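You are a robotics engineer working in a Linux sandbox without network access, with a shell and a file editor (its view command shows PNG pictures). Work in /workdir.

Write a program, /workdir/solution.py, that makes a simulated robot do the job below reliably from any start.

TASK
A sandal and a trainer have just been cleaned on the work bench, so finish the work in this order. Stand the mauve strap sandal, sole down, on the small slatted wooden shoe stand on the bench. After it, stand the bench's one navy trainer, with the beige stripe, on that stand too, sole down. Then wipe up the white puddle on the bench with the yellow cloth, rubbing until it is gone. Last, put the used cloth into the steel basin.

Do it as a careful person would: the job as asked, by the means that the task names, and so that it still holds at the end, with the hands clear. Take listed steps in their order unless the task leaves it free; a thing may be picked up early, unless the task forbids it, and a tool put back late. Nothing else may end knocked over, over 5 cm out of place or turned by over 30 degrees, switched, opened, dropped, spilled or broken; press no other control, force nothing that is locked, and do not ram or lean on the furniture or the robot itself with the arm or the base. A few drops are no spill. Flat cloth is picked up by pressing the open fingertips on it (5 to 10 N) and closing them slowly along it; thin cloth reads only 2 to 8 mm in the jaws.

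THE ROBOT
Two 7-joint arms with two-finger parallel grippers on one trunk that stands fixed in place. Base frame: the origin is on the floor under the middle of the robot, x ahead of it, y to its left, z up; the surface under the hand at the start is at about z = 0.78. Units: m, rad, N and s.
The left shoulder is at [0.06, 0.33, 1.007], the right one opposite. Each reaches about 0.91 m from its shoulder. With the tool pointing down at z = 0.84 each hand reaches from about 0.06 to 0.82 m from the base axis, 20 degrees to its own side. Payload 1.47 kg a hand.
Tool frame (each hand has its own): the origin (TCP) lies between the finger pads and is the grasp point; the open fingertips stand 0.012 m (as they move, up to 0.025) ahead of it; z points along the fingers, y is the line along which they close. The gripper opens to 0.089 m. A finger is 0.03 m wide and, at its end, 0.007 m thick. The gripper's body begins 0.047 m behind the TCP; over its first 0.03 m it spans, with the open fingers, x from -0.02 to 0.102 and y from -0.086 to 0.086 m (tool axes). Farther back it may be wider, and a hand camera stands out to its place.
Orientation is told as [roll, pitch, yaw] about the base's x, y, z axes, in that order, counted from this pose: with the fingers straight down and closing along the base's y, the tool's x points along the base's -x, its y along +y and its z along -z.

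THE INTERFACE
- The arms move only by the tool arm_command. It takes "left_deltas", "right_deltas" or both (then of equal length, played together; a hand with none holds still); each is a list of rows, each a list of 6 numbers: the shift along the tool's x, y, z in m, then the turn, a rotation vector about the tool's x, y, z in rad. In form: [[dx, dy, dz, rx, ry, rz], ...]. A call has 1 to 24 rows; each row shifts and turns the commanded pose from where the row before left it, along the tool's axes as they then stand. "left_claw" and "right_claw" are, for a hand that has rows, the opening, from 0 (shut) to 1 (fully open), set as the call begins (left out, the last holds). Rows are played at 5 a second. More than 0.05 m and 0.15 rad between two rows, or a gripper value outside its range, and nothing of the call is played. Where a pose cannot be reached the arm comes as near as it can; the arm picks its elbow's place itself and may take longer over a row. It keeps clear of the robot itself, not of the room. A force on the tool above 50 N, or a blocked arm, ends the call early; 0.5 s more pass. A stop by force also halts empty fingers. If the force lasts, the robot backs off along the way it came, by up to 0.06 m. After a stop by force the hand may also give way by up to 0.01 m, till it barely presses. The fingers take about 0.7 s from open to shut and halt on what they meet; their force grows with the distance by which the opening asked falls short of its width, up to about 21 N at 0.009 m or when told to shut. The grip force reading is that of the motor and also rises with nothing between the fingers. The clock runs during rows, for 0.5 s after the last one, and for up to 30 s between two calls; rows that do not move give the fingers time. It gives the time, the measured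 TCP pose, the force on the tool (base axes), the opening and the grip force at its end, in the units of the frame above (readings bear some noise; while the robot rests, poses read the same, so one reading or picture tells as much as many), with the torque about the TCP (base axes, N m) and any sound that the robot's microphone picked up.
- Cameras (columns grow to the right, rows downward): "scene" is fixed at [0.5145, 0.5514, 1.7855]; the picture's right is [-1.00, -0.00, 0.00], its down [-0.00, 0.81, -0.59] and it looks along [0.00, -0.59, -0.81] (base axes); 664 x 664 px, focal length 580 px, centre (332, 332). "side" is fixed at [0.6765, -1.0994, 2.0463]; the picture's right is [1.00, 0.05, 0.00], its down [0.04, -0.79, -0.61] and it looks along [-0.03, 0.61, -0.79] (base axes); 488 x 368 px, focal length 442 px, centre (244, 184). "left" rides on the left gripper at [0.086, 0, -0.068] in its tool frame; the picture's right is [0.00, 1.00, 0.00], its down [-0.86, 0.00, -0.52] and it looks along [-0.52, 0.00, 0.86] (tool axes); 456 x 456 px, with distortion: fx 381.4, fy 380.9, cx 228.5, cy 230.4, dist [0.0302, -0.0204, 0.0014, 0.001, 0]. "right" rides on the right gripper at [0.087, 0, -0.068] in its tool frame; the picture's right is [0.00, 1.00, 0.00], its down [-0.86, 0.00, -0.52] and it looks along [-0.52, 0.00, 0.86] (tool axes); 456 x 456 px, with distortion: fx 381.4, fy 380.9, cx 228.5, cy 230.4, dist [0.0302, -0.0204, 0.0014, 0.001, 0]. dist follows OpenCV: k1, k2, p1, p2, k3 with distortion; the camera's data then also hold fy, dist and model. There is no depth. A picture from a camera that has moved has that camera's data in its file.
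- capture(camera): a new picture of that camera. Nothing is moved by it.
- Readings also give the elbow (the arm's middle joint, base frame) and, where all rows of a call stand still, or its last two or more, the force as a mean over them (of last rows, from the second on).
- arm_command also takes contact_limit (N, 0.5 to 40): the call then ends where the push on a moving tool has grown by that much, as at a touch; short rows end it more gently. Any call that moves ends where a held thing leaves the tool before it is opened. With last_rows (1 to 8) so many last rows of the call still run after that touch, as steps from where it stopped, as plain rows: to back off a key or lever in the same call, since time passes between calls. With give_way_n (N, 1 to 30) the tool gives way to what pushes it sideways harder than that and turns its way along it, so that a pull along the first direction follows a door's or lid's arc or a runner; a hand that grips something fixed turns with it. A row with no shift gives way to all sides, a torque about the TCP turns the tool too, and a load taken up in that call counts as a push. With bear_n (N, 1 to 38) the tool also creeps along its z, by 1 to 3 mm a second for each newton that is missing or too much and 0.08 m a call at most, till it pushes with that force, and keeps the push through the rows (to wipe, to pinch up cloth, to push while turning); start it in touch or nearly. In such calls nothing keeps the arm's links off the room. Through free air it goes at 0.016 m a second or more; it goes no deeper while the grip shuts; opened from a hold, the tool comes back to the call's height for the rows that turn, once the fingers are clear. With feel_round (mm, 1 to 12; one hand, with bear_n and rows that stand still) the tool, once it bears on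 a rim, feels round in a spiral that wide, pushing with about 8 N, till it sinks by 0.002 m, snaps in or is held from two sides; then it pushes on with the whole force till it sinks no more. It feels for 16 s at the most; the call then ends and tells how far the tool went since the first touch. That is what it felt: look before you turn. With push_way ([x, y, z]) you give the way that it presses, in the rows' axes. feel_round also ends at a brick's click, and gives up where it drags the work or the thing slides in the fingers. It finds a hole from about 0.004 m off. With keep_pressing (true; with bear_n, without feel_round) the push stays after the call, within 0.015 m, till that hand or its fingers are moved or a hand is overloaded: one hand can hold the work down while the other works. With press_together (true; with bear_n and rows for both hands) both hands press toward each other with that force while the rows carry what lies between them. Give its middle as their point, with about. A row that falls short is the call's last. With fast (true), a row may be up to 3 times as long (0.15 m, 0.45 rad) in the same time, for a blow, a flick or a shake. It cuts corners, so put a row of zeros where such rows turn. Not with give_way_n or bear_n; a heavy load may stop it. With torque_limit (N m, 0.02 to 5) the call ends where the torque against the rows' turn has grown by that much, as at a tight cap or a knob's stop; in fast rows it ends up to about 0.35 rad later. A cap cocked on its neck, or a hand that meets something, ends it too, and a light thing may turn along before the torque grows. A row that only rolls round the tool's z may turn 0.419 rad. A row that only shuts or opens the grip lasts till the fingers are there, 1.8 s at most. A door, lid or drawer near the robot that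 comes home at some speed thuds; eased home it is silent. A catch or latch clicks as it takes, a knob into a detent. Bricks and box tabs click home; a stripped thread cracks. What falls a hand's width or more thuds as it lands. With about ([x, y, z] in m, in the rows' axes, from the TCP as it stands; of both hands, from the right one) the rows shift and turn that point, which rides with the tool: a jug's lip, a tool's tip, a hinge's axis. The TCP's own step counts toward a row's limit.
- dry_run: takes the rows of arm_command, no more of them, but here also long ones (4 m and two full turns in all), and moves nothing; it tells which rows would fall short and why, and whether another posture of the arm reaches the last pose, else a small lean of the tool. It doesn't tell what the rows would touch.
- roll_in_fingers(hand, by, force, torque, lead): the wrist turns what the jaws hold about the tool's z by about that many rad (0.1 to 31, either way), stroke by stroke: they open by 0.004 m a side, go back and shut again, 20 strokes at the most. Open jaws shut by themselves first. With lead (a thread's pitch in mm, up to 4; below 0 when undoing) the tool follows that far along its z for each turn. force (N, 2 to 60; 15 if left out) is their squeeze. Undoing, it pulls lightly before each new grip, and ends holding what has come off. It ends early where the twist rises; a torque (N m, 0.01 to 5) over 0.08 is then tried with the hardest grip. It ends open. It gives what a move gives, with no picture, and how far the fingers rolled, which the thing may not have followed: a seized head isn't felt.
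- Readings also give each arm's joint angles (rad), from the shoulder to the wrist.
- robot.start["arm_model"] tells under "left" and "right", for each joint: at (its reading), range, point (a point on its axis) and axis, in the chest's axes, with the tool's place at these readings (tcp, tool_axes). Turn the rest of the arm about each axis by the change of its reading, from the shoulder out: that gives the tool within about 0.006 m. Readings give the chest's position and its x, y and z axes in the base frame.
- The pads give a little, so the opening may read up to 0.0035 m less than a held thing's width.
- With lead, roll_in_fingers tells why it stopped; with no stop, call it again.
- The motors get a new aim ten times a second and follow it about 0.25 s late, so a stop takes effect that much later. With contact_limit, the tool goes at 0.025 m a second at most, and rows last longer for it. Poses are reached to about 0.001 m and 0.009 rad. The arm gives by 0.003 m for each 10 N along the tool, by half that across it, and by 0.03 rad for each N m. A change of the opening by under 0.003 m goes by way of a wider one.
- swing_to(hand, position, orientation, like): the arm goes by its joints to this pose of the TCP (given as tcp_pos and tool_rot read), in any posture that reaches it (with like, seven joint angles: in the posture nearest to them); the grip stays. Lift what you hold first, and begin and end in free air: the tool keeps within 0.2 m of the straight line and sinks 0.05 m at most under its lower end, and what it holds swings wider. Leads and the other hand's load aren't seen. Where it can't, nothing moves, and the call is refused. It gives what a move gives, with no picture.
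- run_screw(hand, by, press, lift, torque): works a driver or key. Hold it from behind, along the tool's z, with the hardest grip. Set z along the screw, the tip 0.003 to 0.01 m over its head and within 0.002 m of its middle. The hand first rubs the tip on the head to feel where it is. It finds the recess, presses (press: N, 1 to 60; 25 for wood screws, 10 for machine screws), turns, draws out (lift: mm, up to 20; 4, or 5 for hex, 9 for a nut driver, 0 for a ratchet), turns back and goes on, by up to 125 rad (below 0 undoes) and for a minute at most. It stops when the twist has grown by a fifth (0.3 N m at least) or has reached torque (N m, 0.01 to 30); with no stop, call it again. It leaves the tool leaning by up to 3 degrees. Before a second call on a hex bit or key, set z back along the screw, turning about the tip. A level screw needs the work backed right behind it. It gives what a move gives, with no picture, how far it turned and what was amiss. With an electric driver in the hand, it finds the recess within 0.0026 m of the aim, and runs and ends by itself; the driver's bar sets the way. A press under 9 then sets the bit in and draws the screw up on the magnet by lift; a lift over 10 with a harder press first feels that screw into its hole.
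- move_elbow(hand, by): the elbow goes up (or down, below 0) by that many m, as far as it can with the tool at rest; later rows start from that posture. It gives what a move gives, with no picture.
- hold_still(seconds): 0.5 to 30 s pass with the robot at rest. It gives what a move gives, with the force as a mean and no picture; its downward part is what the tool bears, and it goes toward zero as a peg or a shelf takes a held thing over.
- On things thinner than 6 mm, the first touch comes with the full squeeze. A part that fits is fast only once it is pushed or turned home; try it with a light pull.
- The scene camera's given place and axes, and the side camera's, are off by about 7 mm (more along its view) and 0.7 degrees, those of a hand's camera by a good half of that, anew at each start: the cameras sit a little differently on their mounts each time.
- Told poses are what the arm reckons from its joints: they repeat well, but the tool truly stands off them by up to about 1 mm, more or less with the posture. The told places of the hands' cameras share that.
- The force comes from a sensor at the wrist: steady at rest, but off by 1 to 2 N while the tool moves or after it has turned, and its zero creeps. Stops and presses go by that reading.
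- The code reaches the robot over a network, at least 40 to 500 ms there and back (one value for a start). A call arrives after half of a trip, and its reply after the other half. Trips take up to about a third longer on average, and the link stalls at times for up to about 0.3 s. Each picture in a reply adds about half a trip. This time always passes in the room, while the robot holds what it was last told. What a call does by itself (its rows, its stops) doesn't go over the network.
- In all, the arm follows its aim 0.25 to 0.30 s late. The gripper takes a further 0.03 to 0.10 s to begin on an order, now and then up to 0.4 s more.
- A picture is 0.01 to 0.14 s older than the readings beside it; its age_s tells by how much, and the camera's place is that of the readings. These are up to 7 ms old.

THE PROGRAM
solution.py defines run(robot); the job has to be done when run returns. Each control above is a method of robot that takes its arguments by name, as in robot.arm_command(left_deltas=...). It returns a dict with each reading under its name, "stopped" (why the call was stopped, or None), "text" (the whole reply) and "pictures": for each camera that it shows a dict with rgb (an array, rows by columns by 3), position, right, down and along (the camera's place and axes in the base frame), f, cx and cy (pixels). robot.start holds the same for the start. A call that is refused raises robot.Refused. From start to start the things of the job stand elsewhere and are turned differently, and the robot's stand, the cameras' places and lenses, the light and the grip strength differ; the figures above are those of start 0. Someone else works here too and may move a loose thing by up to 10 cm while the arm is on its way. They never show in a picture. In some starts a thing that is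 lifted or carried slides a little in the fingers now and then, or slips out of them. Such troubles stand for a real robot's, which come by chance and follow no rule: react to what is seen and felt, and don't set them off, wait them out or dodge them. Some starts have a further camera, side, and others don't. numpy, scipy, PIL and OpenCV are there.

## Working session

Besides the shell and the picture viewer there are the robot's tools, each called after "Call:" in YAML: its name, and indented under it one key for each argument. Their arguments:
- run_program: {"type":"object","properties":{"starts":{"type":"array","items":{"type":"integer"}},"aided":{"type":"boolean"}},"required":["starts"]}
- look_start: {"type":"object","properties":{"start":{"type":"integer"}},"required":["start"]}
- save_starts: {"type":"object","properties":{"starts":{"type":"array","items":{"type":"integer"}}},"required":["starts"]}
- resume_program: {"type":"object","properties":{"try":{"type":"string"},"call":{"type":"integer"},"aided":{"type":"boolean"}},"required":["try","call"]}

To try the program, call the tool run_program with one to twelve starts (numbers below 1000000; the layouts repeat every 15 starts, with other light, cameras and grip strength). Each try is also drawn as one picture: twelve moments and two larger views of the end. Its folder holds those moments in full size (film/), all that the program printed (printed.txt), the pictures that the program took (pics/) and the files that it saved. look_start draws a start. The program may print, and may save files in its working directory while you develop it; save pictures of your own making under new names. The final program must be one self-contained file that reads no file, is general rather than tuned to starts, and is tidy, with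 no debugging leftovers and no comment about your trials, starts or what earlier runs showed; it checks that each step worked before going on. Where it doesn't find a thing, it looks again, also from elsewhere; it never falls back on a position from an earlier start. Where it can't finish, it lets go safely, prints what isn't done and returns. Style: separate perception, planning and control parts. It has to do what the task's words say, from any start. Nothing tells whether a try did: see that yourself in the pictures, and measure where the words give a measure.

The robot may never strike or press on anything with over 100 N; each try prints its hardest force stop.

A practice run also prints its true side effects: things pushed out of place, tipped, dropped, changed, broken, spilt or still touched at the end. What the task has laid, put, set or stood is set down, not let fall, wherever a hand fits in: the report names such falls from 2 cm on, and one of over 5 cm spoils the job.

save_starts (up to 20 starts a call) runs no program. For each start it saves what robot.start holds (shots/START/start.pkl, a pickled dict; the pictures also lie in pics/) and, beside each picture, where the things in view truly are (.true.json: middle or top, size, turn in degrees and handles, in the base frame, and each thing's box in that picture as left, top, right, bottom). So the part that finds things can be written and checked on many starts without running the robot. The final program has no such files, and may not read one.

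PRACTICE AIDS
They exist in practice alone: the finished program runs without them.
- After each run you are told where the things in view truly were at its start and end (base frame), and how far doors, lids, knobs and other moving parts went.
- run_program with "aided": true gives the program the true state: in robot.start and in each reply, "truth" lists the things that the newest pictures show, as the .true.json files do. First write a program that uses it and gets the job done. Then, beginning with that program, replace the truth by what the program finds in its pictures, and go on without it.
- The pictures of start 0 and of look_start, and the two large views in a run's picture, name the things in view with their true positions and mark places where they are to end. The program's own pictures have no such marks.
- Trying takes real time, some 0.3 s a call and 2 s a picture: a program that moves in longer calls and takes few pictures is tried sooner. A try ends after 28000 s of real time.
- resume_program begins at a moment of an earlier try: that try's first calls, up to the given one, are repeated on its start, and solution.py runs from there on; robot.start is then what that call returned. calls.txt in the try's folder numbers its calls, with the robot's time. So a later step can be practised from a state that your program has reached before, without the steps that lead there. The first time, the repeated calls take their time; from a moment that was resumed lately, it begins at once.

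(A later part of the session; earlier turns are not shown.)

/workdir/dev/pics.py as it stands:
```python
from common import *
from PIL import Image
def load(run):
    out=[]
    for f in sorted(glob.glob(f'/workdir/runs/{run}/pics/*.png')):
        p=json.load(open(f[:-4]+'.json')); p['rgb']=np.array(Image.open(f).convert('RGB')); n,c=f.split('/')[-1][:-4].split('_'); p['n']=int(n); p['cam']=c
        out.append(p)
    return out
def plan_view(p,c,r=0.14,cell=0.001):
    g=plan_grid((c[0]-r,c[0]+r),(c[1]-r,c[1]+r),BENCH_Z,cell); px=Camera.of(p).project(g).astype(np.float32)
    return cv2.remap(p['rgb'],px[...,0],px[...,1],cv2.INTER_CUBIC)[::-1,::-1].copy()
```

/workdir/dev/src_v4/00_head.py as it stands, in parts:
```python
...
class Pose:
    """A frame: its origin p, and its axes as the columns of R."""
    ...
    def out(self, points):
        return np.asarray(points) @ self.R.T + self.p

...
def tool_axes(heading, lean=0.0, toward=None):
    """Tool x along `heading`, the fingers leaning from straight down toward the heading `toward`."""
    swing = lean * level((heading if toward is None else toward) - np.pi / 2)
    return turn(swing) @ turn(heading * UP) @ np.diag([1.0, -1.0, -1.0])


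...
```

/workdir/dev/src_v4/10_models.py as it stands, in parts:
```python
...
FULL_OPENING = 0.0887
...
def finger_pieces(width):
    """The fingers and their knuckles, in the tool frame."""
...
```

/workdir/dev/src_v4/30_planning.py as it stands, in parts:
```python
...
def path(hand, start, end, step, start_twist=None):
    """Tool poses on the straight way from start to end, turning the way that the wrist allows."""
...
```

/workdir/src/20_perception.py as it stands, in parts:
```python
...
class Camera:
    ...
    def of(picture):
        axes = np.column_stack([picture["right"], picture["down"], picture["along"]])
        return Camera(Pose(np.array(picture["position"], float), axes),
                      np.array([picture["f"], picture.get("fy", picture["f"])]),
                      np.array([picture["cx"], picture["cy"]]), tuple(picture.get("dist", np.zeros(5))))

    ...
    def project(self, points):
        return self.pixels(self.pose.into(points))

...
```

View /workdir/view/a3161.png

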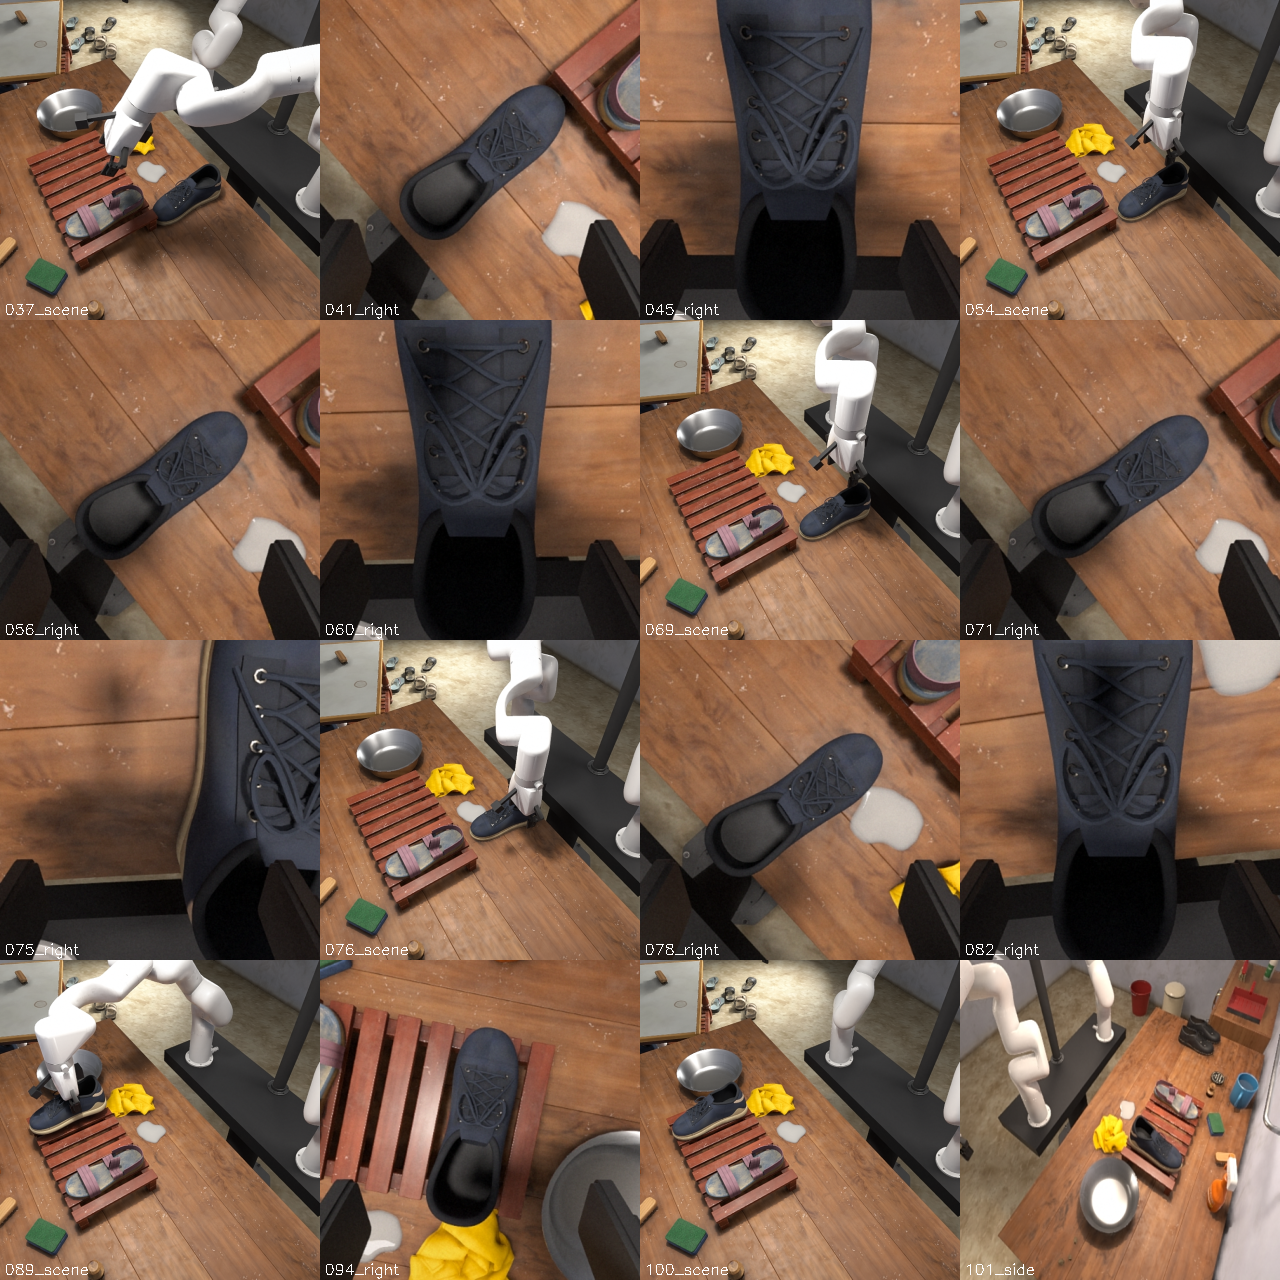

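View /workdir/view/wipe021.png

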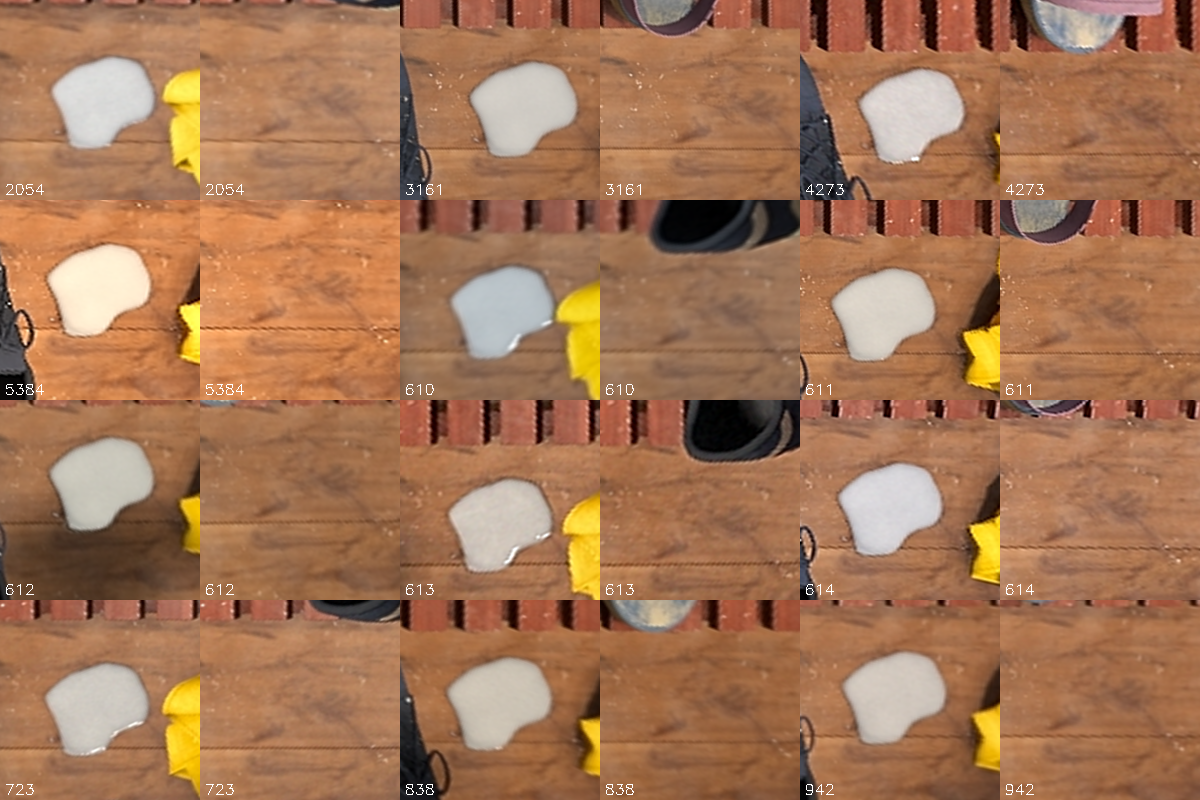

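View /workdir/view/wipe021_end.png

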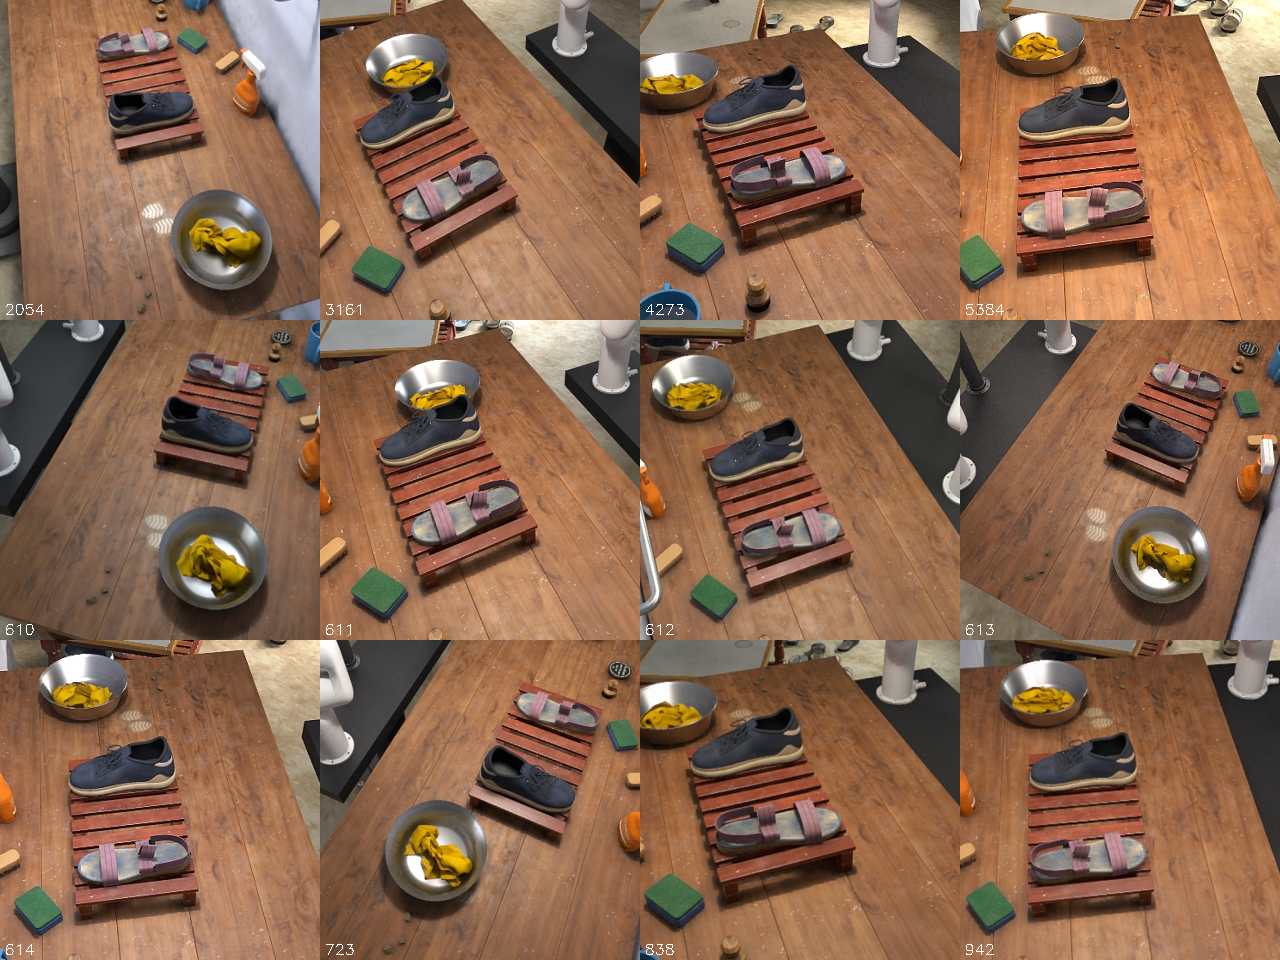

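```bash
cd /workdir; md5sum solution.py dev/clean_v4.py; cat > solution.py <<'EOF'
def run(robot):
    print(robot.start["text"])
    print(robot.start["stopped"])
    for t in robot.start.get("truth", []):
        if "trainer" in str(t):
            print(t)
EOF
```

```text
2f47f432ed60cc8c4d73e39c05745267  solution.py
2f47f432ed60cc8c4d73e39c05745267  dev/clean_v4.py
```

Call:
resume_program:
  try: "021_start3161"
  call: 36

```text
start 3161: the program ran to its end; ended at 86 s after 0 calls; force stops 0; side effects: striped trainer r is still touched; picture: runs/022_start3161/film.png
truly, at the start (base frame, m): mauve sandal middle [0.598, 0.314, 0.798], turned -55.0 degrees; slatted shoe stand top [0.707, -0.075, 0.846], turned -90.0 degrees; navy trainer middle [0.45, 0.11, 0.836], turned -90.0 degrees; yellow cloth middle [0.475, -0.225, 0.796], its own corners [[0.395, -0.21, 0.781], [0.469, -0.279, 0.78], [0.572, -0.262, 0.815], [0.449, -0.177, 0.802]], 21% lying open; steel basin middle [0.615, -0.438, 0.819], turned 91.0 degrees; sandal heel strap middle [0.529, 0.268, 0.819], its own corners [[0.542, 0.323, 0.807], [0.586, 0.261, 0.807], [0.586, 0.261, 0.829], [0.542, 0.323, 0.829]], 25% lying open; sandal instep strap middle [0.576, 0.307, 0.843], its own corners [[0.545, 0.325, 0.804], [0.59, 0.263, 0.804], [0.614, 0.28, 0.804], [0.57, 0.343, 0.804]], 52% lying open; slatted shoe stand middle [0.707, -0.075, 0.813], turned -90.0 degrees
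truly, at the end (base frame, m): mauve sandal middle [0.703, 0.053, 0.864], turned -91.0 degrees; slatted shoe stand top [0.707, -0.075, 0.846], turned -90.0 degrees; navy trainer middle [0.449, 0.111, 0.836], turned -90.0 degrees; yellow cloth middle [0.475, -0.225, 0.796], its own corners [[0.395, -0.21, 0.781], [0.469, -0.279, 0.78], [0.572, -0.262, 0.815], [0.449, -0.177, 0.802]], 21% lying open; steel basin middle [0.615, -0.438, 0.819], turned 91.0 degrees; sandal heel strap middle [0.619, 0.057, 0.884], its own corners [[0.663, 0.094, 0.873], [0.662, 0.017, 0.873], [0.662, 0.017, 0.895], [0.663, 0.094, 0.895]], 24% lying open; sandal instep strap middle [0.677, 0.057, 0.886], its own corners [[0.667, 0.094, 0.87], [0.666, 0.017, 0.87], [0.695, 0.017, 0.87], [0.697, 0.093, 0.87]], 50% lying open; slatted shoe stand middle [0.707, -0.075, 0.813], turned -90.0 degrees; sandal toe strap middle [0.758, 0.053, 0.88], its own corners [[0.742, 0.101, 0.852], [0.741, 0.005, 0.852], [0.773, 0.005, 0.852], [0.774, 0.1, 0.852]], 73% lying open; round polish brush middle [0.845, 0.265, 0.811], turned -90.0 degrees
truly, parts that move: small spray bottle trigger turns from 0 (shut) to 20 (open) degrees: -0 at the start, -0 to -0 on the way, -0 at the end
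time: 86.3
left_tcp_pos: [0.178, 0.6922, 1.0873]
left_tool_rot: [-0.004, -0.004, -1.889]
left_contact_force: [0.0, 0.0, 0.0]
left_mean force: [-0.16, -0.17, 0.02]
left_wrist_torque: [0.01, 0.0, -0.01]
left_gripper_width: 0.0883
left_gripper_force: 0.0
left_joint angles: [-0.867, -0.346, -0.314, 2.023, -0.11, 1.452, 0.101]
left_elbow: [0.0141, 0.3011, 1.3001]
right_tcp_pos: [0.437, 0.1086, 0.8424]
right_tool_rot: [0.002, 0.003, -3.135]
right_contact_force: [0.3, 0.1, 0.0]
right_mean force: [0.43, -0.44, 0.36]
right_wrist_torque: [-0.06, -0.11, 0.01]
right_gripper_width: 0.078
right_gripper_force: 27.9
right_joint angles: [0.548, 0.524, 0.368, 1.738, -0.232, 0.922, 1.004]
right_elbow: [0.2111, -0.215, 1.236]
right joints allow a turn about the tool's z of: [2.269, -4.538]
chest position: [-0.0, 0.0001, 1.007]
chest axes: [[1.0, 0.0, 0.0], [0.0, 1.0, 0.0], [0.0, 0.0, 1.0]]
None
```

Call:
resume_program:
  try: "021_start3161"
  call: 37

```text
start 3161: the program ran to its end; ended at 88 s after 0 calls; force stops 0; side effects: striped trainer r is still touched; picture: runs/023_start3161/film.png
truly, at the start (base frame, m): mauve sandal middle [0.598, 0.314, 0.798], turned -55.0 degrees; slatted shoe stand top [0.707, -0.075, 0.846], turned -90.0 degrees; navy trainer middle [0.45, 0.11, 0.836], turned -90.0 degrees; yellow cloth middle [0.475, -0.225, 0.796], its own corners [[0.395, -0.21, 0.781], [0.469, -0.279, 0.78], [0.572, -0.262, 0.815], [0.449, -0.177, 0.802]], 21% lying open; steel basin middle [0.615, -0.438, 0.819], turned 91.0 degrees; sandal heel strap middle [0.529, 0.268, 0.819], its own corners [[0.542, 0.323, 0.807], [0.586, 0.261, 0.807], [0.586, 0.261, 0.829], [0.542, 0.323, 0.829]], 25% lying open; sandal instep strap middle [0.576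, 0.307, 0.843], its own corners [[0.545, 0.325, 0.804], [0.59, 0.263, 0.804], [0.614, 0.28, 0.804], [0.57, 0.343, 0.804]], 52% lying open; slatted shoe stand middle [0.707, -0.075, 0.813], turned -90.0 degrees
truly, at the end (base frame, m): mauve sandal middle [0.703, 0.053, 0.864], turned -91.0 degrees; slatted shoe stand top [0.707, -0.075, 0.846], turned -90.0 degrees; navy trainer middle [0.435, 0.111, 0.874], turned -90.0 degrees; yellow cloth middle [0.475, -0.225, 0.796], its own corners [[0.395, -0.21, 0.781], [0.469, -0.279, 0.78], [0.572, -0.262, 0.815], [0.449, -0.177, 0.802]], 21% lying open; steel basin middle [0.615, -0.438, 0.819], turned 91.0 degrees; sandal heel strap middle [0.619, 0.057, 0.884], its own corners [[0.663, 0.094, 0.873], [0.662, 0.017, 0.873], [0.662, 0.017, 0.895], [0.663, 0.094, 0.895]], 24% lying open; sandal instep strap middle [0.677, 0.057, 0.886], its own corners [[0.667, 0.094, 0.87], [0.666, 0.017, 0.87], [0.695, 0.017, 0.87], [0.697, 0.093, 0.87]], 50% lying open; left bench drawer middle [0.498, 0.3, 0.672], slid to 0.0 (shut 0.0, open 0.32); sandal toe strap middle [0.758, 0.053, 0.88], its own corners [[0.742, 0.101, 0.852], [0.741, 0.005, 0.852], [0.773, 0.005, 0.852], [0.774, 0.1, 0.852]], 73% lying open; slatted shoe stand middle [0.707, -0.075, 0.813], turned -90.0 degrees
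truly, parts that move: left bench drawer slides from 0 (shut) to 320 (open) mm: 0 at the start, 0 to 0 on the way, 0 at the end
time: 88.1
left_tcp_pos: [0.1781, 0.6922, 1.0873]
left_tool_rot: [-0.004, -0.004, -1.889]
left_contact_force: [0.1, 0.0, 0.1]
left_wrist_torque: [0.0, 0.01, 0.0]
left_gripper_width: 0.0883
left_gripper_force: 0.1
left_joint angles: [-0.867, -0.346, -0.314, 2.023, -0.11, 1.452, 0.101]
left_elbow: [0.0141, 0.3009, 1.3]
right_tcp_pos: [0.4226, 0.1091, 0.8804]
right_tool_rot: [0.002, 0.002, -3.135]
right_contact_force: [0.0, 0.0, -2.6]
right_wrist_torque: [0.0, 0.0, 0.0]
right_gripper_width: 0.078
right_gripper_force: 28.1
right_joint angles: [0.548, 0.443, 0.389, 1.745, -0.197, 0.993, 1.004]
right_elbow: [0.194, -0.225, 1.251]
right joints allow a turn about the tool's z of: [2.269, -4.538]
chest position: [-0.0, 0.0001, 1.007]
chest axes: [[1.0, 0.0, 0.0], [0.0, 1.0, 0.0], [0.0, 0.0, 1.0]]
None
```

Call:
resume_program:
  try: "021_start3161"
  call: 49

```text
start 3161: the program ran to its end; ended at 108 s after 0 calls; force stops 1, the hardest at 50 N; side effects: striped trainer r is still touched; picture: runs/024_start3161/film.png
truly, at the start (base frame, m): mauve sandal middle [0.598, 0.314, 0.798], turned -55.0 degrees; slatted shoe stand top [0.707, -0.075, 0.846], turned -90.0 degrees; navy trainer middle [0.45, 0.11, 0.836], turned -90.0 degrees; yellow cloth middle [0.475, -0.225, 0.796], its own corners [[0.395, -0.21, 0.781], [0.469, -0.279, 0.78], [0.572, -0.262, 0.815], [0.449, -0.177, 0.802]], 21% lying open; steel basin middle [0.615, -0.438, 0.819], turned 91.0 degrees; sandal heel strap middle [0.529, 0.268, 0.819], its own corners [[0.542, 0.323, 0.807], [0.586, 0.261, 0.807], [0.586, 0.261, 0.829], [0.542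, 0.323, 0.829]], 25% lying open; sandal instep strap middle [0.576, 0.307, 0.843], its own corners [[0.545, 0.325, 0.804], [0.59, 0.263, 0.804], [0.614, 0.28, 0.804], [0.57, 0.343, 0.804]], 52% lying open; slatted shoe stand middle [0.707, -0.075, 0.813], turned -90.0 degrees
truly, at the end (base frame, m): mauve sandal middle [0.703, 0.053, 0.864], turned -91.0 degrees; slatted shoe stand top [0.707, -0.075, 0.846], turned -90.0 degrees; navy trainer middle [0.699, -0.197, 0.939], turned -91.0 degrees; yellow cloth middle [0.475, -0.225, 0.796], its own corners [[0.395, -0.21, 0.781], [0.469, -0.279, 0.78], [0.572, -0.262, 0.815], [0.449, -0.177, 0.802]], 21% lying open; steel basin middle [0.615, -0.438, 0.819], turned 91.0 degrees; slatted shoe stand middle [0.707, -0.075, 0.813], turned -90.0 degrees; sandal instep strap middle [0.677, 0.057, 0.886], its own corners [[0.667, 0.094, 0.87], [0.666, 0.017, 0.87], [0.696, 0.017, 0.87], [0.697, 0.093, 0.87]], 50% lying open; sandal heel strap middle [0.619, 0.057, 0.884], its own corners [[0.663, 0.094, 0.873], [0.662, 0.017, 0.873], [0.662, 0.017, 0.895], [0.663, 0.094, 0.895]], 24% lying open; sandal toe strap middle [0.758, 0.053, 0.88], its own corners [[0.742, 0.101, 0.852], [0.741, 0.005, 0.852], [0.773, 0.005, 0.852], [0.774, 0.1, 0.852]], 73% lying open; small spray bottle trigger middle [0.99, -0.161, 0.96], turned to -0.0 degrees (shut 0.0, open 20.0); small spray bottle middle [1.0, -0.19, 0.892], turned -70.0 degrees; nail brush middle [1.005, -0.02, 0.797], turned 28.0 degrees; sponge middle [0.92, 0.11, 0.796]
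truly, parts that move: left bench drawer slides from 0 (shut) to 320 (open) mm: 0 at the start, 0 to 0 on the way, 0 at the end; small spray bottle trigger turns from 0 (shut) to 20 (open) degrees: -0 at the start, -0 to -0 on the way, -0 at the end
time: 108.2
left_tcp_pos: [0.178, 0.6922, 1.0873]
left_tool_rot: [-0.004, -0.004, -1.889]
left_contact_force: [0.2, -0.4, 0.0]
left_wrist_torque: [0.07, 0.02, -0.02]
left_gripper_width: 0.0883
left_gripper_force: 0.1
left_joint angles: [-0.867, -0.346, -0.316, 2.023, -0.11, 1.452, 0.101]
left_elbow: [0.0141, 0.3009, 1.3]
right_tcp_pos: [0.6783, -0.1984, 0.9378]
right_tool_rot: [0.009, -0.002, 3.1]
right_contact_force: [0.2, -0.1, -2.6]
right_wrist_torque: [0.02, 0.05, 0.0]
right_gripper_width: 0.0797
right_gripper_force: 28.1
right_joint angles: [0.075, 0.602, 0.201, 1.299, -0.127, 1.257, 0.321]
right_elbow: [0.267, -0.304, 1.219]
right joints allow a turn about the tool's z of: [2.967, -3.665]
chest position: [-0.0, 0.0001, 1.007]
chest axes: [[1.0, 0.0, 0.0], [0.0, 1.0, 0.0], [0.0, 0.0, 1.0]]
stops so far: 1, the hardest at 50 N
None
```

Call:
resume_program:
  try: "021_start3161"
  call: 67

```text
start 3161: the program ran to its end; ended at 136 s after 0 calls; force stops 0; side effects: striped trainer r was dropped, not set down; navy trainer was let fall 18 cm into its place; picture: runs/025_start3161/film.png
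truly, at the start (base frame, m): mauve sandal middle [0.598, 0.314, 0.798], turned -55.0 degrees; slatted shoe stand top [0.707, -0.075, 0.846], turned -90.0 degrees; navy trainer middle [0.45, 0.11, 0.836], turned -90.0 degrees; yellow cloth middle [0.475, -0.225, 0.796], its own corners [[0.395, -0.21, 0.781], [0.469, -0.279, 0.78], [0.572, -0.262, 0.815], [0.449, -0.177, 0.802]], 21% lying open; steel basin middle [0.615, -0.438, 0.819], turned 91.0 degrees; sandal heel strap middle [0.529, 0.268, 0.819], its own corners [[0.542, 0.323, 0.807], [0.586, 0.261, 0.807], [0.586, 0.261, 0.829], [0.542, 0.323, 0.829]], 25% lying open; sandal instep strap middle [0.576, 0.307, 0.843], its own corners [[0.545, 0.325, 0.804], [0.59, 0.263, 0.804], [0.614, 0.28, 0.804], [0.57, 0.343, 0.804]], 52% lying open; slatted shoe stand middle [0.707, -0.075, 0.813], turned -90.0 degrees
truly, at the end (base frame, m): mauve sandal middle [0.703, 0.053, 0.864], turned -91.0 degrees; slatted shoe stand top [0.707, -0.075, 0.846], turned -90.0 degrees; navy trainer middle [0.7, -0.207, 0.902], turned -96.0 degrees; yellow cloth middle [0.475, -0.225, 0.796], its own corners [[0.395, -0.21, 0.781], [0.469, -0.279, 0.78], [0.572, -0.262, 0.815], [0.449, -0.177, 0.802]], 21% lying open; steel basin middle [0.615, -0.438, 0.819], turned 91.0 degrees; slatted shoe stand middle [0.707, -0.075, 0.813], turned -90.0 degrees; small spray bottle trigger middle [0.99, -0.161, 0.96], turned to -0.0 degrees (shut 0.0, open 20.0); sandal instep strap middle [0.677, 0.057, 0.886], its own corners [[0.667, 0.094, 0.87], [0.666, 0.017, 0.87], [0.696, 0.017, 0.87], [0.697, 0.093, 0.87]], 50% lying open; sandal heel strap middle [0.619, 0.057, 0.884], its own corners [[0.663, 0.094, 0.873], [0.662, 0.017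, 0.873], [0.662, 0.017, 0.895], [0.663, 0.094, 0.895]], 24% lying open; sandal toe strap middle [0.758, 0.053, 0.88], its own corners [[0.742, 0.101, 0.852], [0.741, 0.005, 0.852], [0.773, 0.005, 0.852], [0.774, 0.1, 0.852]], 73% lying open; small spray bottle middle [1.0, -0.19, 0.892], turned -70.0 degrees; crumb of dried mud middle [0.565, -0.62, 0.786], turned -50.0 degrees
truly, parts that move: small spray bottle trigger turns from 0 (shut) to 20 (open) degrees: -0 at the start, -0 to -0 on the way, -0 at the end
time: 135.5
left_tcp_pos: [0.178, 0.6923, 1.0873]
left_tool_rot: [-0.004, -0.004, -1.889]
left_contact_force: [0.3, -0.2, 0.1]
left_wrist_torque: [0.02, 0.04, 0.0]
left_gripper_width: 0.0883
left_gripper_force: 0.1
left_joint angles: [-0.867, -0.346, -0.316, 2.023, -0.11, 1.452, 0.101]
left_elbow: [0.0141, 0.3009, 1.3]
right_tcp_pos: [0.6678, -0.2741, 0.99]
right_tool_rot: [0.009, -0.002, 2.986]
right_contact_force: [-0.3, -0.2, -0.2]
right_wrist_torque: [0.02, -0.04, 0.0]
right_gripper_width: 0.0
right_gripper_force: 23.1
right_joint angles: [0.033, 0.49, 0.086, 1.314, -0.049, 1.342, 0.276]
right_elbow: [0.244, -0.319, 1.241]
right joints allow a turn about the tool's z of: [2.967, -3.491]
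chest position: [-0.0, 0.0001, 1.007]
chest axes: [[1.0, 0.0, 0.0], [0.0, 1.0, 0.0], [0.0, 0.0, 1.0]]
stops so far: 1, the hardest at 50 N
None
```

```bash
cd /workdir; cp dev/clean_v4.py solution.py; md5sum solution.py; ls runs | tail -5
```

```text
2f47f432ed60cc8c4d73e39c05745267  solution.py
021_start942
022_start3161
023_start3161
024_start3161
025_start3161
```

```bash
cd /workdir; md5sum solution.py dev/clean_v4.py; cat > solution.py <<'EOF'
def run(robot):
    print("\n".join(line for line in robot.start["text"].splitlines() if not line.startswith(("left", "chest"))))
    print(robot.start["stopped"])
EOF
```

```text
2f47f432ed60cc8c4d73e39c05745267  solution.py
2f47f432ed60cc8c4d73e39c05745267  dev/clean_v4.py
```

Call:
resume_program:
  try: "021_start3161"
  call: 38

```text
start 3161: the program ran to its end; ended at 90 s after 0 calls; force stops 0; side effects: navy trainer was let fall 3 cm into its place; picture: runs/026_start3161/film.png
truly, at the start (base frame, m): mauve sandal middle [0.598, 0.314, 0.798], turned -55.0 degrees; slatted shoe stand top [0.707, -0.075, 0.846], turned -90.0 degrees; navy trainer middle [0.45, 0.11, 0.836], turned -90.0 degrees; yellow cloth middle [0.475, -0.225, 0.796], its own corners [[0.395, -0.21, 0.781], [0.469, -0.279, 0.78], [0.572, -0.262, 0.815], [0.449, -0.177, 0.802]], 21% lying open; steel basin middle [0.615, -0.438, 0.819], turned 91.0 degrees; sandal heel strap middle [0.529, 0.268, 0.819], its own corners [[0.542, 0.323, 0.807], [0.586, 0.261, 0.807], [0.586, 0.261, 0.829], [0.542, 0.323, 0.829]], 25% lying open; sandal instep strap middle [0.576, 0.307, 0.843], its own corners [[0.545, 0.325, 0.804], [0.59, 0.263, 0.804], [0.614, 0.28, 0.804], [0.57, 0.343, 0.804]], 52% lying open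; slatted shoe stand middle [0.707, -0.075, 0.813], turned -90.0 degrees
truly, at the end (base frame, m): mauve sandal middle [0.703, 0.053, 0.864], turned -91.0 degrees; slatted shoe stand top [0.707, -0.075, 0.846], turned -90.0 degrees; navy trainer middle [0.428, 0.115, 0.836], turned -89.0 degrees; yellow cloth middle [0.475, -0.225, 0.796], its own corners [[0.395, -0.21, 0.781], [0.469, -0.279, 0.78], [0.572, -0.262, 0.815], [0.449, -0.177, 0.802]], 21% lying open; steel basin middle [0.615, -0.438, 0.819], turned 91.0 degrees; sandal heel strap middle [0.619, 0.057, 0.884], its own corners [[0.663, 0.094, 0.873], [0.662, 0.017, 0.873], [0.662, 0.017, 0.895], [0.663, 0.094, 0.895]], 24% lying open; sandal instep strap middle [0.677, 0.057, 0.886], its own corners [[0.667, 0.094, 0.87], [0.666, 0.017, 0.87], [0.695, 0.017, 0.87], [0.697, 0.093, 0.87]], 50% lying open; left bench drawer middle [0.498, 0.3, 0.672], slid to 0.0 (shut 0.0, open 0.32); sandal toe strap middle [0.758, 0.053, 0.88], its own corners [[0.742, 0.101, 0.852], [0.741, 0.005, 0.852], [0.773, 0.005, 0.852], [0.774, 0.1, 0.852]], 73% lying open; slatted shoe stand middle [0.707, -0.075, 0.813], turned -90.0 degrees
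truly, parts that move: left bench drawer slides from 0 (shut) to 320 (open) mm: 0 at the start, 0 to 0 on the way, 0 at the end
time: 90.0
right_tcp_pos: [0.4243, 0.1109, 0.9513]
right_tool_rot: [-0.003, 0.014, -3.135]
right_contact_force: [0.3, 0.1, 2.3]
right_wrist_torque: [-0.01, -0.01, -0.01]
right_gripper_width: 0.0
right_gripper_force: 20.6
right_joint angles: [0.546, 0.37, 0.4, 1.639, -0.164, 1.152, 0.981]
right_elbow: [0.178, -0.234, 1.263]
right joints allow a turn about the tool's z of: [2.094, -4.538]
stopped in row 4 (right hand): the held thing left the tool; the commanded pose is now the measured one
stopped in row 4 (right hand): the held thing left the tool; the commanded pose is now the measured one
```

```bash
cd /workdir; cp dev/clean_v4.py solution.py; md5sum solution.py runs/021_start3161/solution.py
```

```text
2f47f432ed60cc8c4d73e39c05745267  solution.py
2f47f432ed60cc8c4d73e39c05745267  runs/021_start3161/solution.py
```

```bash
cd /workdir; cat > dev/t19.py <<'EOF'
from pics import *
P={p['name'] if 'name' in p else i:p for i,p in enumerate(load('021_start3161'))}
L=load('021_start3161'); S=[p for p in L if p['cam']=='scene']
import glob,os
names=[os.path.basename(f)[:-4] for f in sorted(glob.glob('runs/021_start3161/pics/*_scene.png'))]
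ims=[]
for n in ('054_scene','069_scene'):
    p=S[names.index(n)]; cam=Camera.of(p); im=cv2.resize(p['rgb'],None,fx=3,fy=3,interpolation=cv2.INTER_CUBIC)
    x=0.4243 if n[1]=='5' else 0.41
    for z,c in ((0.951,(255,0,0)),(1.01,(0,255,0))):
        tool=Pose(np.array([x,0.111,z]),tool_axes(0.0))
        for piece in finger_pieces(FULL_OPENING)[::2]:
            h=cv2.convexHull((cam.project(tool.out(piece))*3).astype(np.int32)); cv2.polylines(im,[h],True,c,1)
    m=(cam.project(np.array([x,0.111,0.95]))*3).astype(int)
    ims.append(im[m[1]-300:m[1]+300,m[0]-300:m[0]+300])
cv2.imwrite('view/h3161.png',np.hstack(ims)[...,::-1])
EOF
python3 dev/t19.py
```

```text
(no output)
```

View /workdir/view/h3161.png

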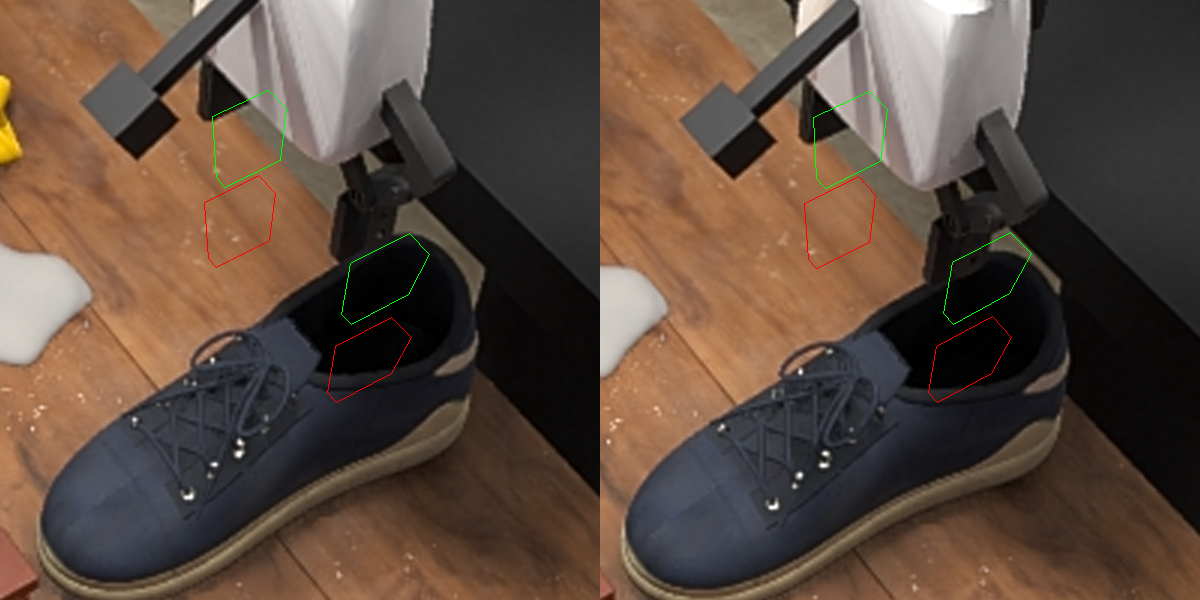

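```bash
cd /workdir; cat dev/build.sh; ls dev | tr '\n' ' '; grep -n "note(" src/*.py
```

```text
#!/bin/bash
cd /workdir; cat src/*.py dev/debug_tail.py $1 > solution.py; python3 -m py_compile solution.py
a1.py a2.py a3.py a4.py a5.py a6.py a7.py a8.py b1.pkl b2.pkl b3.pkl bench.py build.sh build_clean.sh cal0.pkl cands.pkl clean_v1.py clean_v2.py clean_v3.py clean_v4.py close.pkl close.py common.py data.py debug_tail.py e1.py e2.py e3.py fit_shapes.py geo.py inject.py lib.py mont.py pics.py report.py shoes_only.py src_before_regrip src_before_tidy src_v3 src_v4 t10.py t11.py t12.py t13.py t14.py t15.py t16.py t17.py t18.py t19.py t5.py t6.py t7.py t8.py t9.py t_crease.py t_plan.py t_plan2.py t_plan3.py t_plan4.py t_prop.py t_search.py t_watch.py t_watch_all.py unused.py src/50_job.py:9:def note(*words):
src/50_job.py:87:        note("sight", thing, sighting)
src/50_job.py:131:        note("recheck", thing, judge(thing, now, view), moved)
src/50_job.py:161:        note("hover", shoe, sighting)
src/50_job.py:211:        note("set down", set_down)
src/50_job.py:234:            note("plan", plan)
src/50_job.py:273:        note("cloth", spot, cloth.area, cost)
src/50_job.py:304:        note("rub", cost, len(strokes))
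src/50_job.py:350:        note("puddle", hand, puddle.heart, puddle.area, stand_by.p)
src/50_job.py:359:            note("traces", len(traces))
src/50_job.py:372:            note("drop", cost, low.p)
src/50_job.py:406:            note("confirm", shoe, sighting)
```

```bash
cd /workdir; cat dev/debug_tail.py; dev/build.sh; md5sum solution.py
```

```text
# ---- DEV ONLY
import pickle as _pk, traceback as _tb
_LOG = {'pics': [], 'truth': None, 'rig': None}
_NAMES={'sandal':'mauve sandal','trainer':'navy trainer','shoe stand':'slatted shoe stand','basin':'steel basin'}
_LINES=[]
def _pr(*a): _LINES.append(' '.join(str(x) for x in a))
def _fmt(w, thing=None):
    if isinstance(w, Thing): return w.name
    if isinstance(w, Sighting):
        s = f'{np.round(w.pose.p,3)} {np.degrees(w.pose.heading):.0f}deg t{np.degrees(np.arccos(min(1,w.pose.R[2,2]))):.0f} m{w.match:.2f} k{w.mark:.2f} a{w.apart:.2f} s{w.seen:.2f}'
        t = {x['name']: x for x in _LOG['truth'] or []}.get(_NAMES[thing.name]) if thing else None
        if t:
            c = t.get('centre', t.get('top')); tp = upright((c[0], c[1], t.get('foot_top_z', [0.78])[0]), np.radians(t['yaw'] + (0 if thing is STAND else 90)))
            s += f" ERR {np.round(tp.into(w.pose.p)*1000)} {np.degrees(wrap(w.pose.heading-tp.heading)):.0f} tilt {t.get('tilt')}"
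        return s
    if isinstance(w, Transfer):
        sw, hd = swing_and_heading(w.hold.R)
        return f'{w.hand} z{w.grip.point[2]} hold hd {np.degrees(hd):.0f} lean {np.round(np.degrees(sw[1]))}>{np.round(np.degrees(swing_and_heading(w.release.R)[0][1]))} slot {np.round(w.slot.p,3)} {np.degrees(w.slot.heading):.0f} cost {w.cost:.2f}'
    if isinstance(w, np.ndarray): return str(np.round(w, 3))
    if isinstance(w, float): return f'{w:.4f}'
    return str(w)
def note(*words):
    th = next((w for w in words if isinstance(w, Thing)), None)
    _pr(f"[{_LOG['t']:.0f}]", *[_fmt(w, th) for w in words])
class _Spy:
    def __init__(s, r): s._r = r; s.start = r.start; s.Refused = r.Refused; _LOG['truth'] = r.start.get('truth'); _LOG['t'] = 0; s.last = r.start
    def __getattr__(s, n):
        f = getattr(s._r, n)
        def g(**k):
            o = f(**k)
            if o.get('truth'): _LOG['truth'] = o['truth']
            if 'time' in o: _LOG['t'] = o['time']; s.last = o
            if n == 'capture':
                p = dict(o['pictures'][k['camera']]); p['cam'] = k['camera']; p['truth'] = o.get('truth')
                p['state'] = {a: v for a, v in s.last.items() if a not in ('pictures', 'arm_model', 'truth', 'text')}
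                _LOG['pics'].append(p); _pr(f"   pic {len(_LOG['pics'])-1} {k['camera']}")
            else:
                h = k.get('hand') or ('left' if 'left_deltas' in k else 'right')
                odd = [f'{a}: {v}' for a, v in o.items() if 'reach' in a or 'short' in a]
                opts = {a: v for a, v in k.items() if 'deltas' not in a and a != 'push_way'}
                if 'time' in o: _pr(f"      {o['time']:.0f} {n[:4]} {h[0]} {opts or ''} p{o[h+'_tcp_pos']} w{o[h+'_gripper_width']} F{o[h+'_contact_force']} q{o[h+'_joint angles']}", ('STOP ' + o['stopped'][:90]) if o['stopped'] else '', odd or '')
            return o
        return g
_run = run
def run(robot):
    try: _run(_Spy(robot))
    except Exception: print('CRASH', _tb.format_exc())
    _pk.dump(_LOG['pics'], open('pics.pkl', 'wb'))
    open('log.txt','w').write('\n'.join(_LINES)+'\n')
c81fdc7891dc800b4d41cb6f60da11c1  solution.py
```

Call:
run_program:
  starts: [3161]

```text
start 3161: the program ran to its end; ended at 242 s after 103 calls; force stops 0; side effects: none; picture: runs/027_start3161/film.png
truly, at the start (base frame, m): mauve sandal middle [0.598, 0.314, 0.798], turned -55.0 degrees; slatted shoe stand top [0.707, -0.075, 0.846], turned -90.0 degrees; navy trainer middle [0.45, 0.11, 0.836], turned -90.0 degrees; yellow cloth middle [0.475, -0.225, 0.796], its own corners [[0.395, -0.21, 0.781], [0.469, -0.279, 0.78], [0.572, -0.262, 0.815], [0.449, -0.177, 0.802]], 21% lying open; steel basin middle [0.615, -0.438, 0.819], turned 91.0 degrees; sandal heel strap middle [0.529, 0.268, 0.819], its own corners [[0.542, 0.323, 0.807], [0.586, 0.261, 0.807], [0.586, 0.261, 0.829], [0.542, 0.323, 0.829]], 25% lying open; sandal instep strap middle [0.576, 0.307, 0.843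], its own corners [[0.545, 0.325, 0.804], [0.59, 0.263, 0.804], [0.614, 0.28, 0.804], [0.57, 0.343, 0.804]], 52% lying open; slatted shoe stand middle [0.707, -0.075, 0.813], turned -90.0 degrees
truly, at the end (base frame, m): mauve sandal middle [0.703, 0.055, 0.864], turned -90.0 degrees; slatted shoe stand top [0.707, -0.075, 0.846], turned -90.0 degrees; navy trainer middle [0.706, -0.2, 0.902], turned -90.0 degrees; yellow cloth middle [0.619, -0.437, 0.805], its own corners [[0.694, -0.454, 0.787], [0.635, -0.483, 0.784], [0.54, -0.405, 0.788], [0.662, -0.481, 0.816]], 12% lying open; steel basin middle [0.615, -0.438, 0.819], turned 91.0 degrees
truly, parts that move: small spray bottle trigger turns from 0 (shut) to 20 (open) degrees: -0 at the start, -0 to -0 on the way, -0 at the end
```

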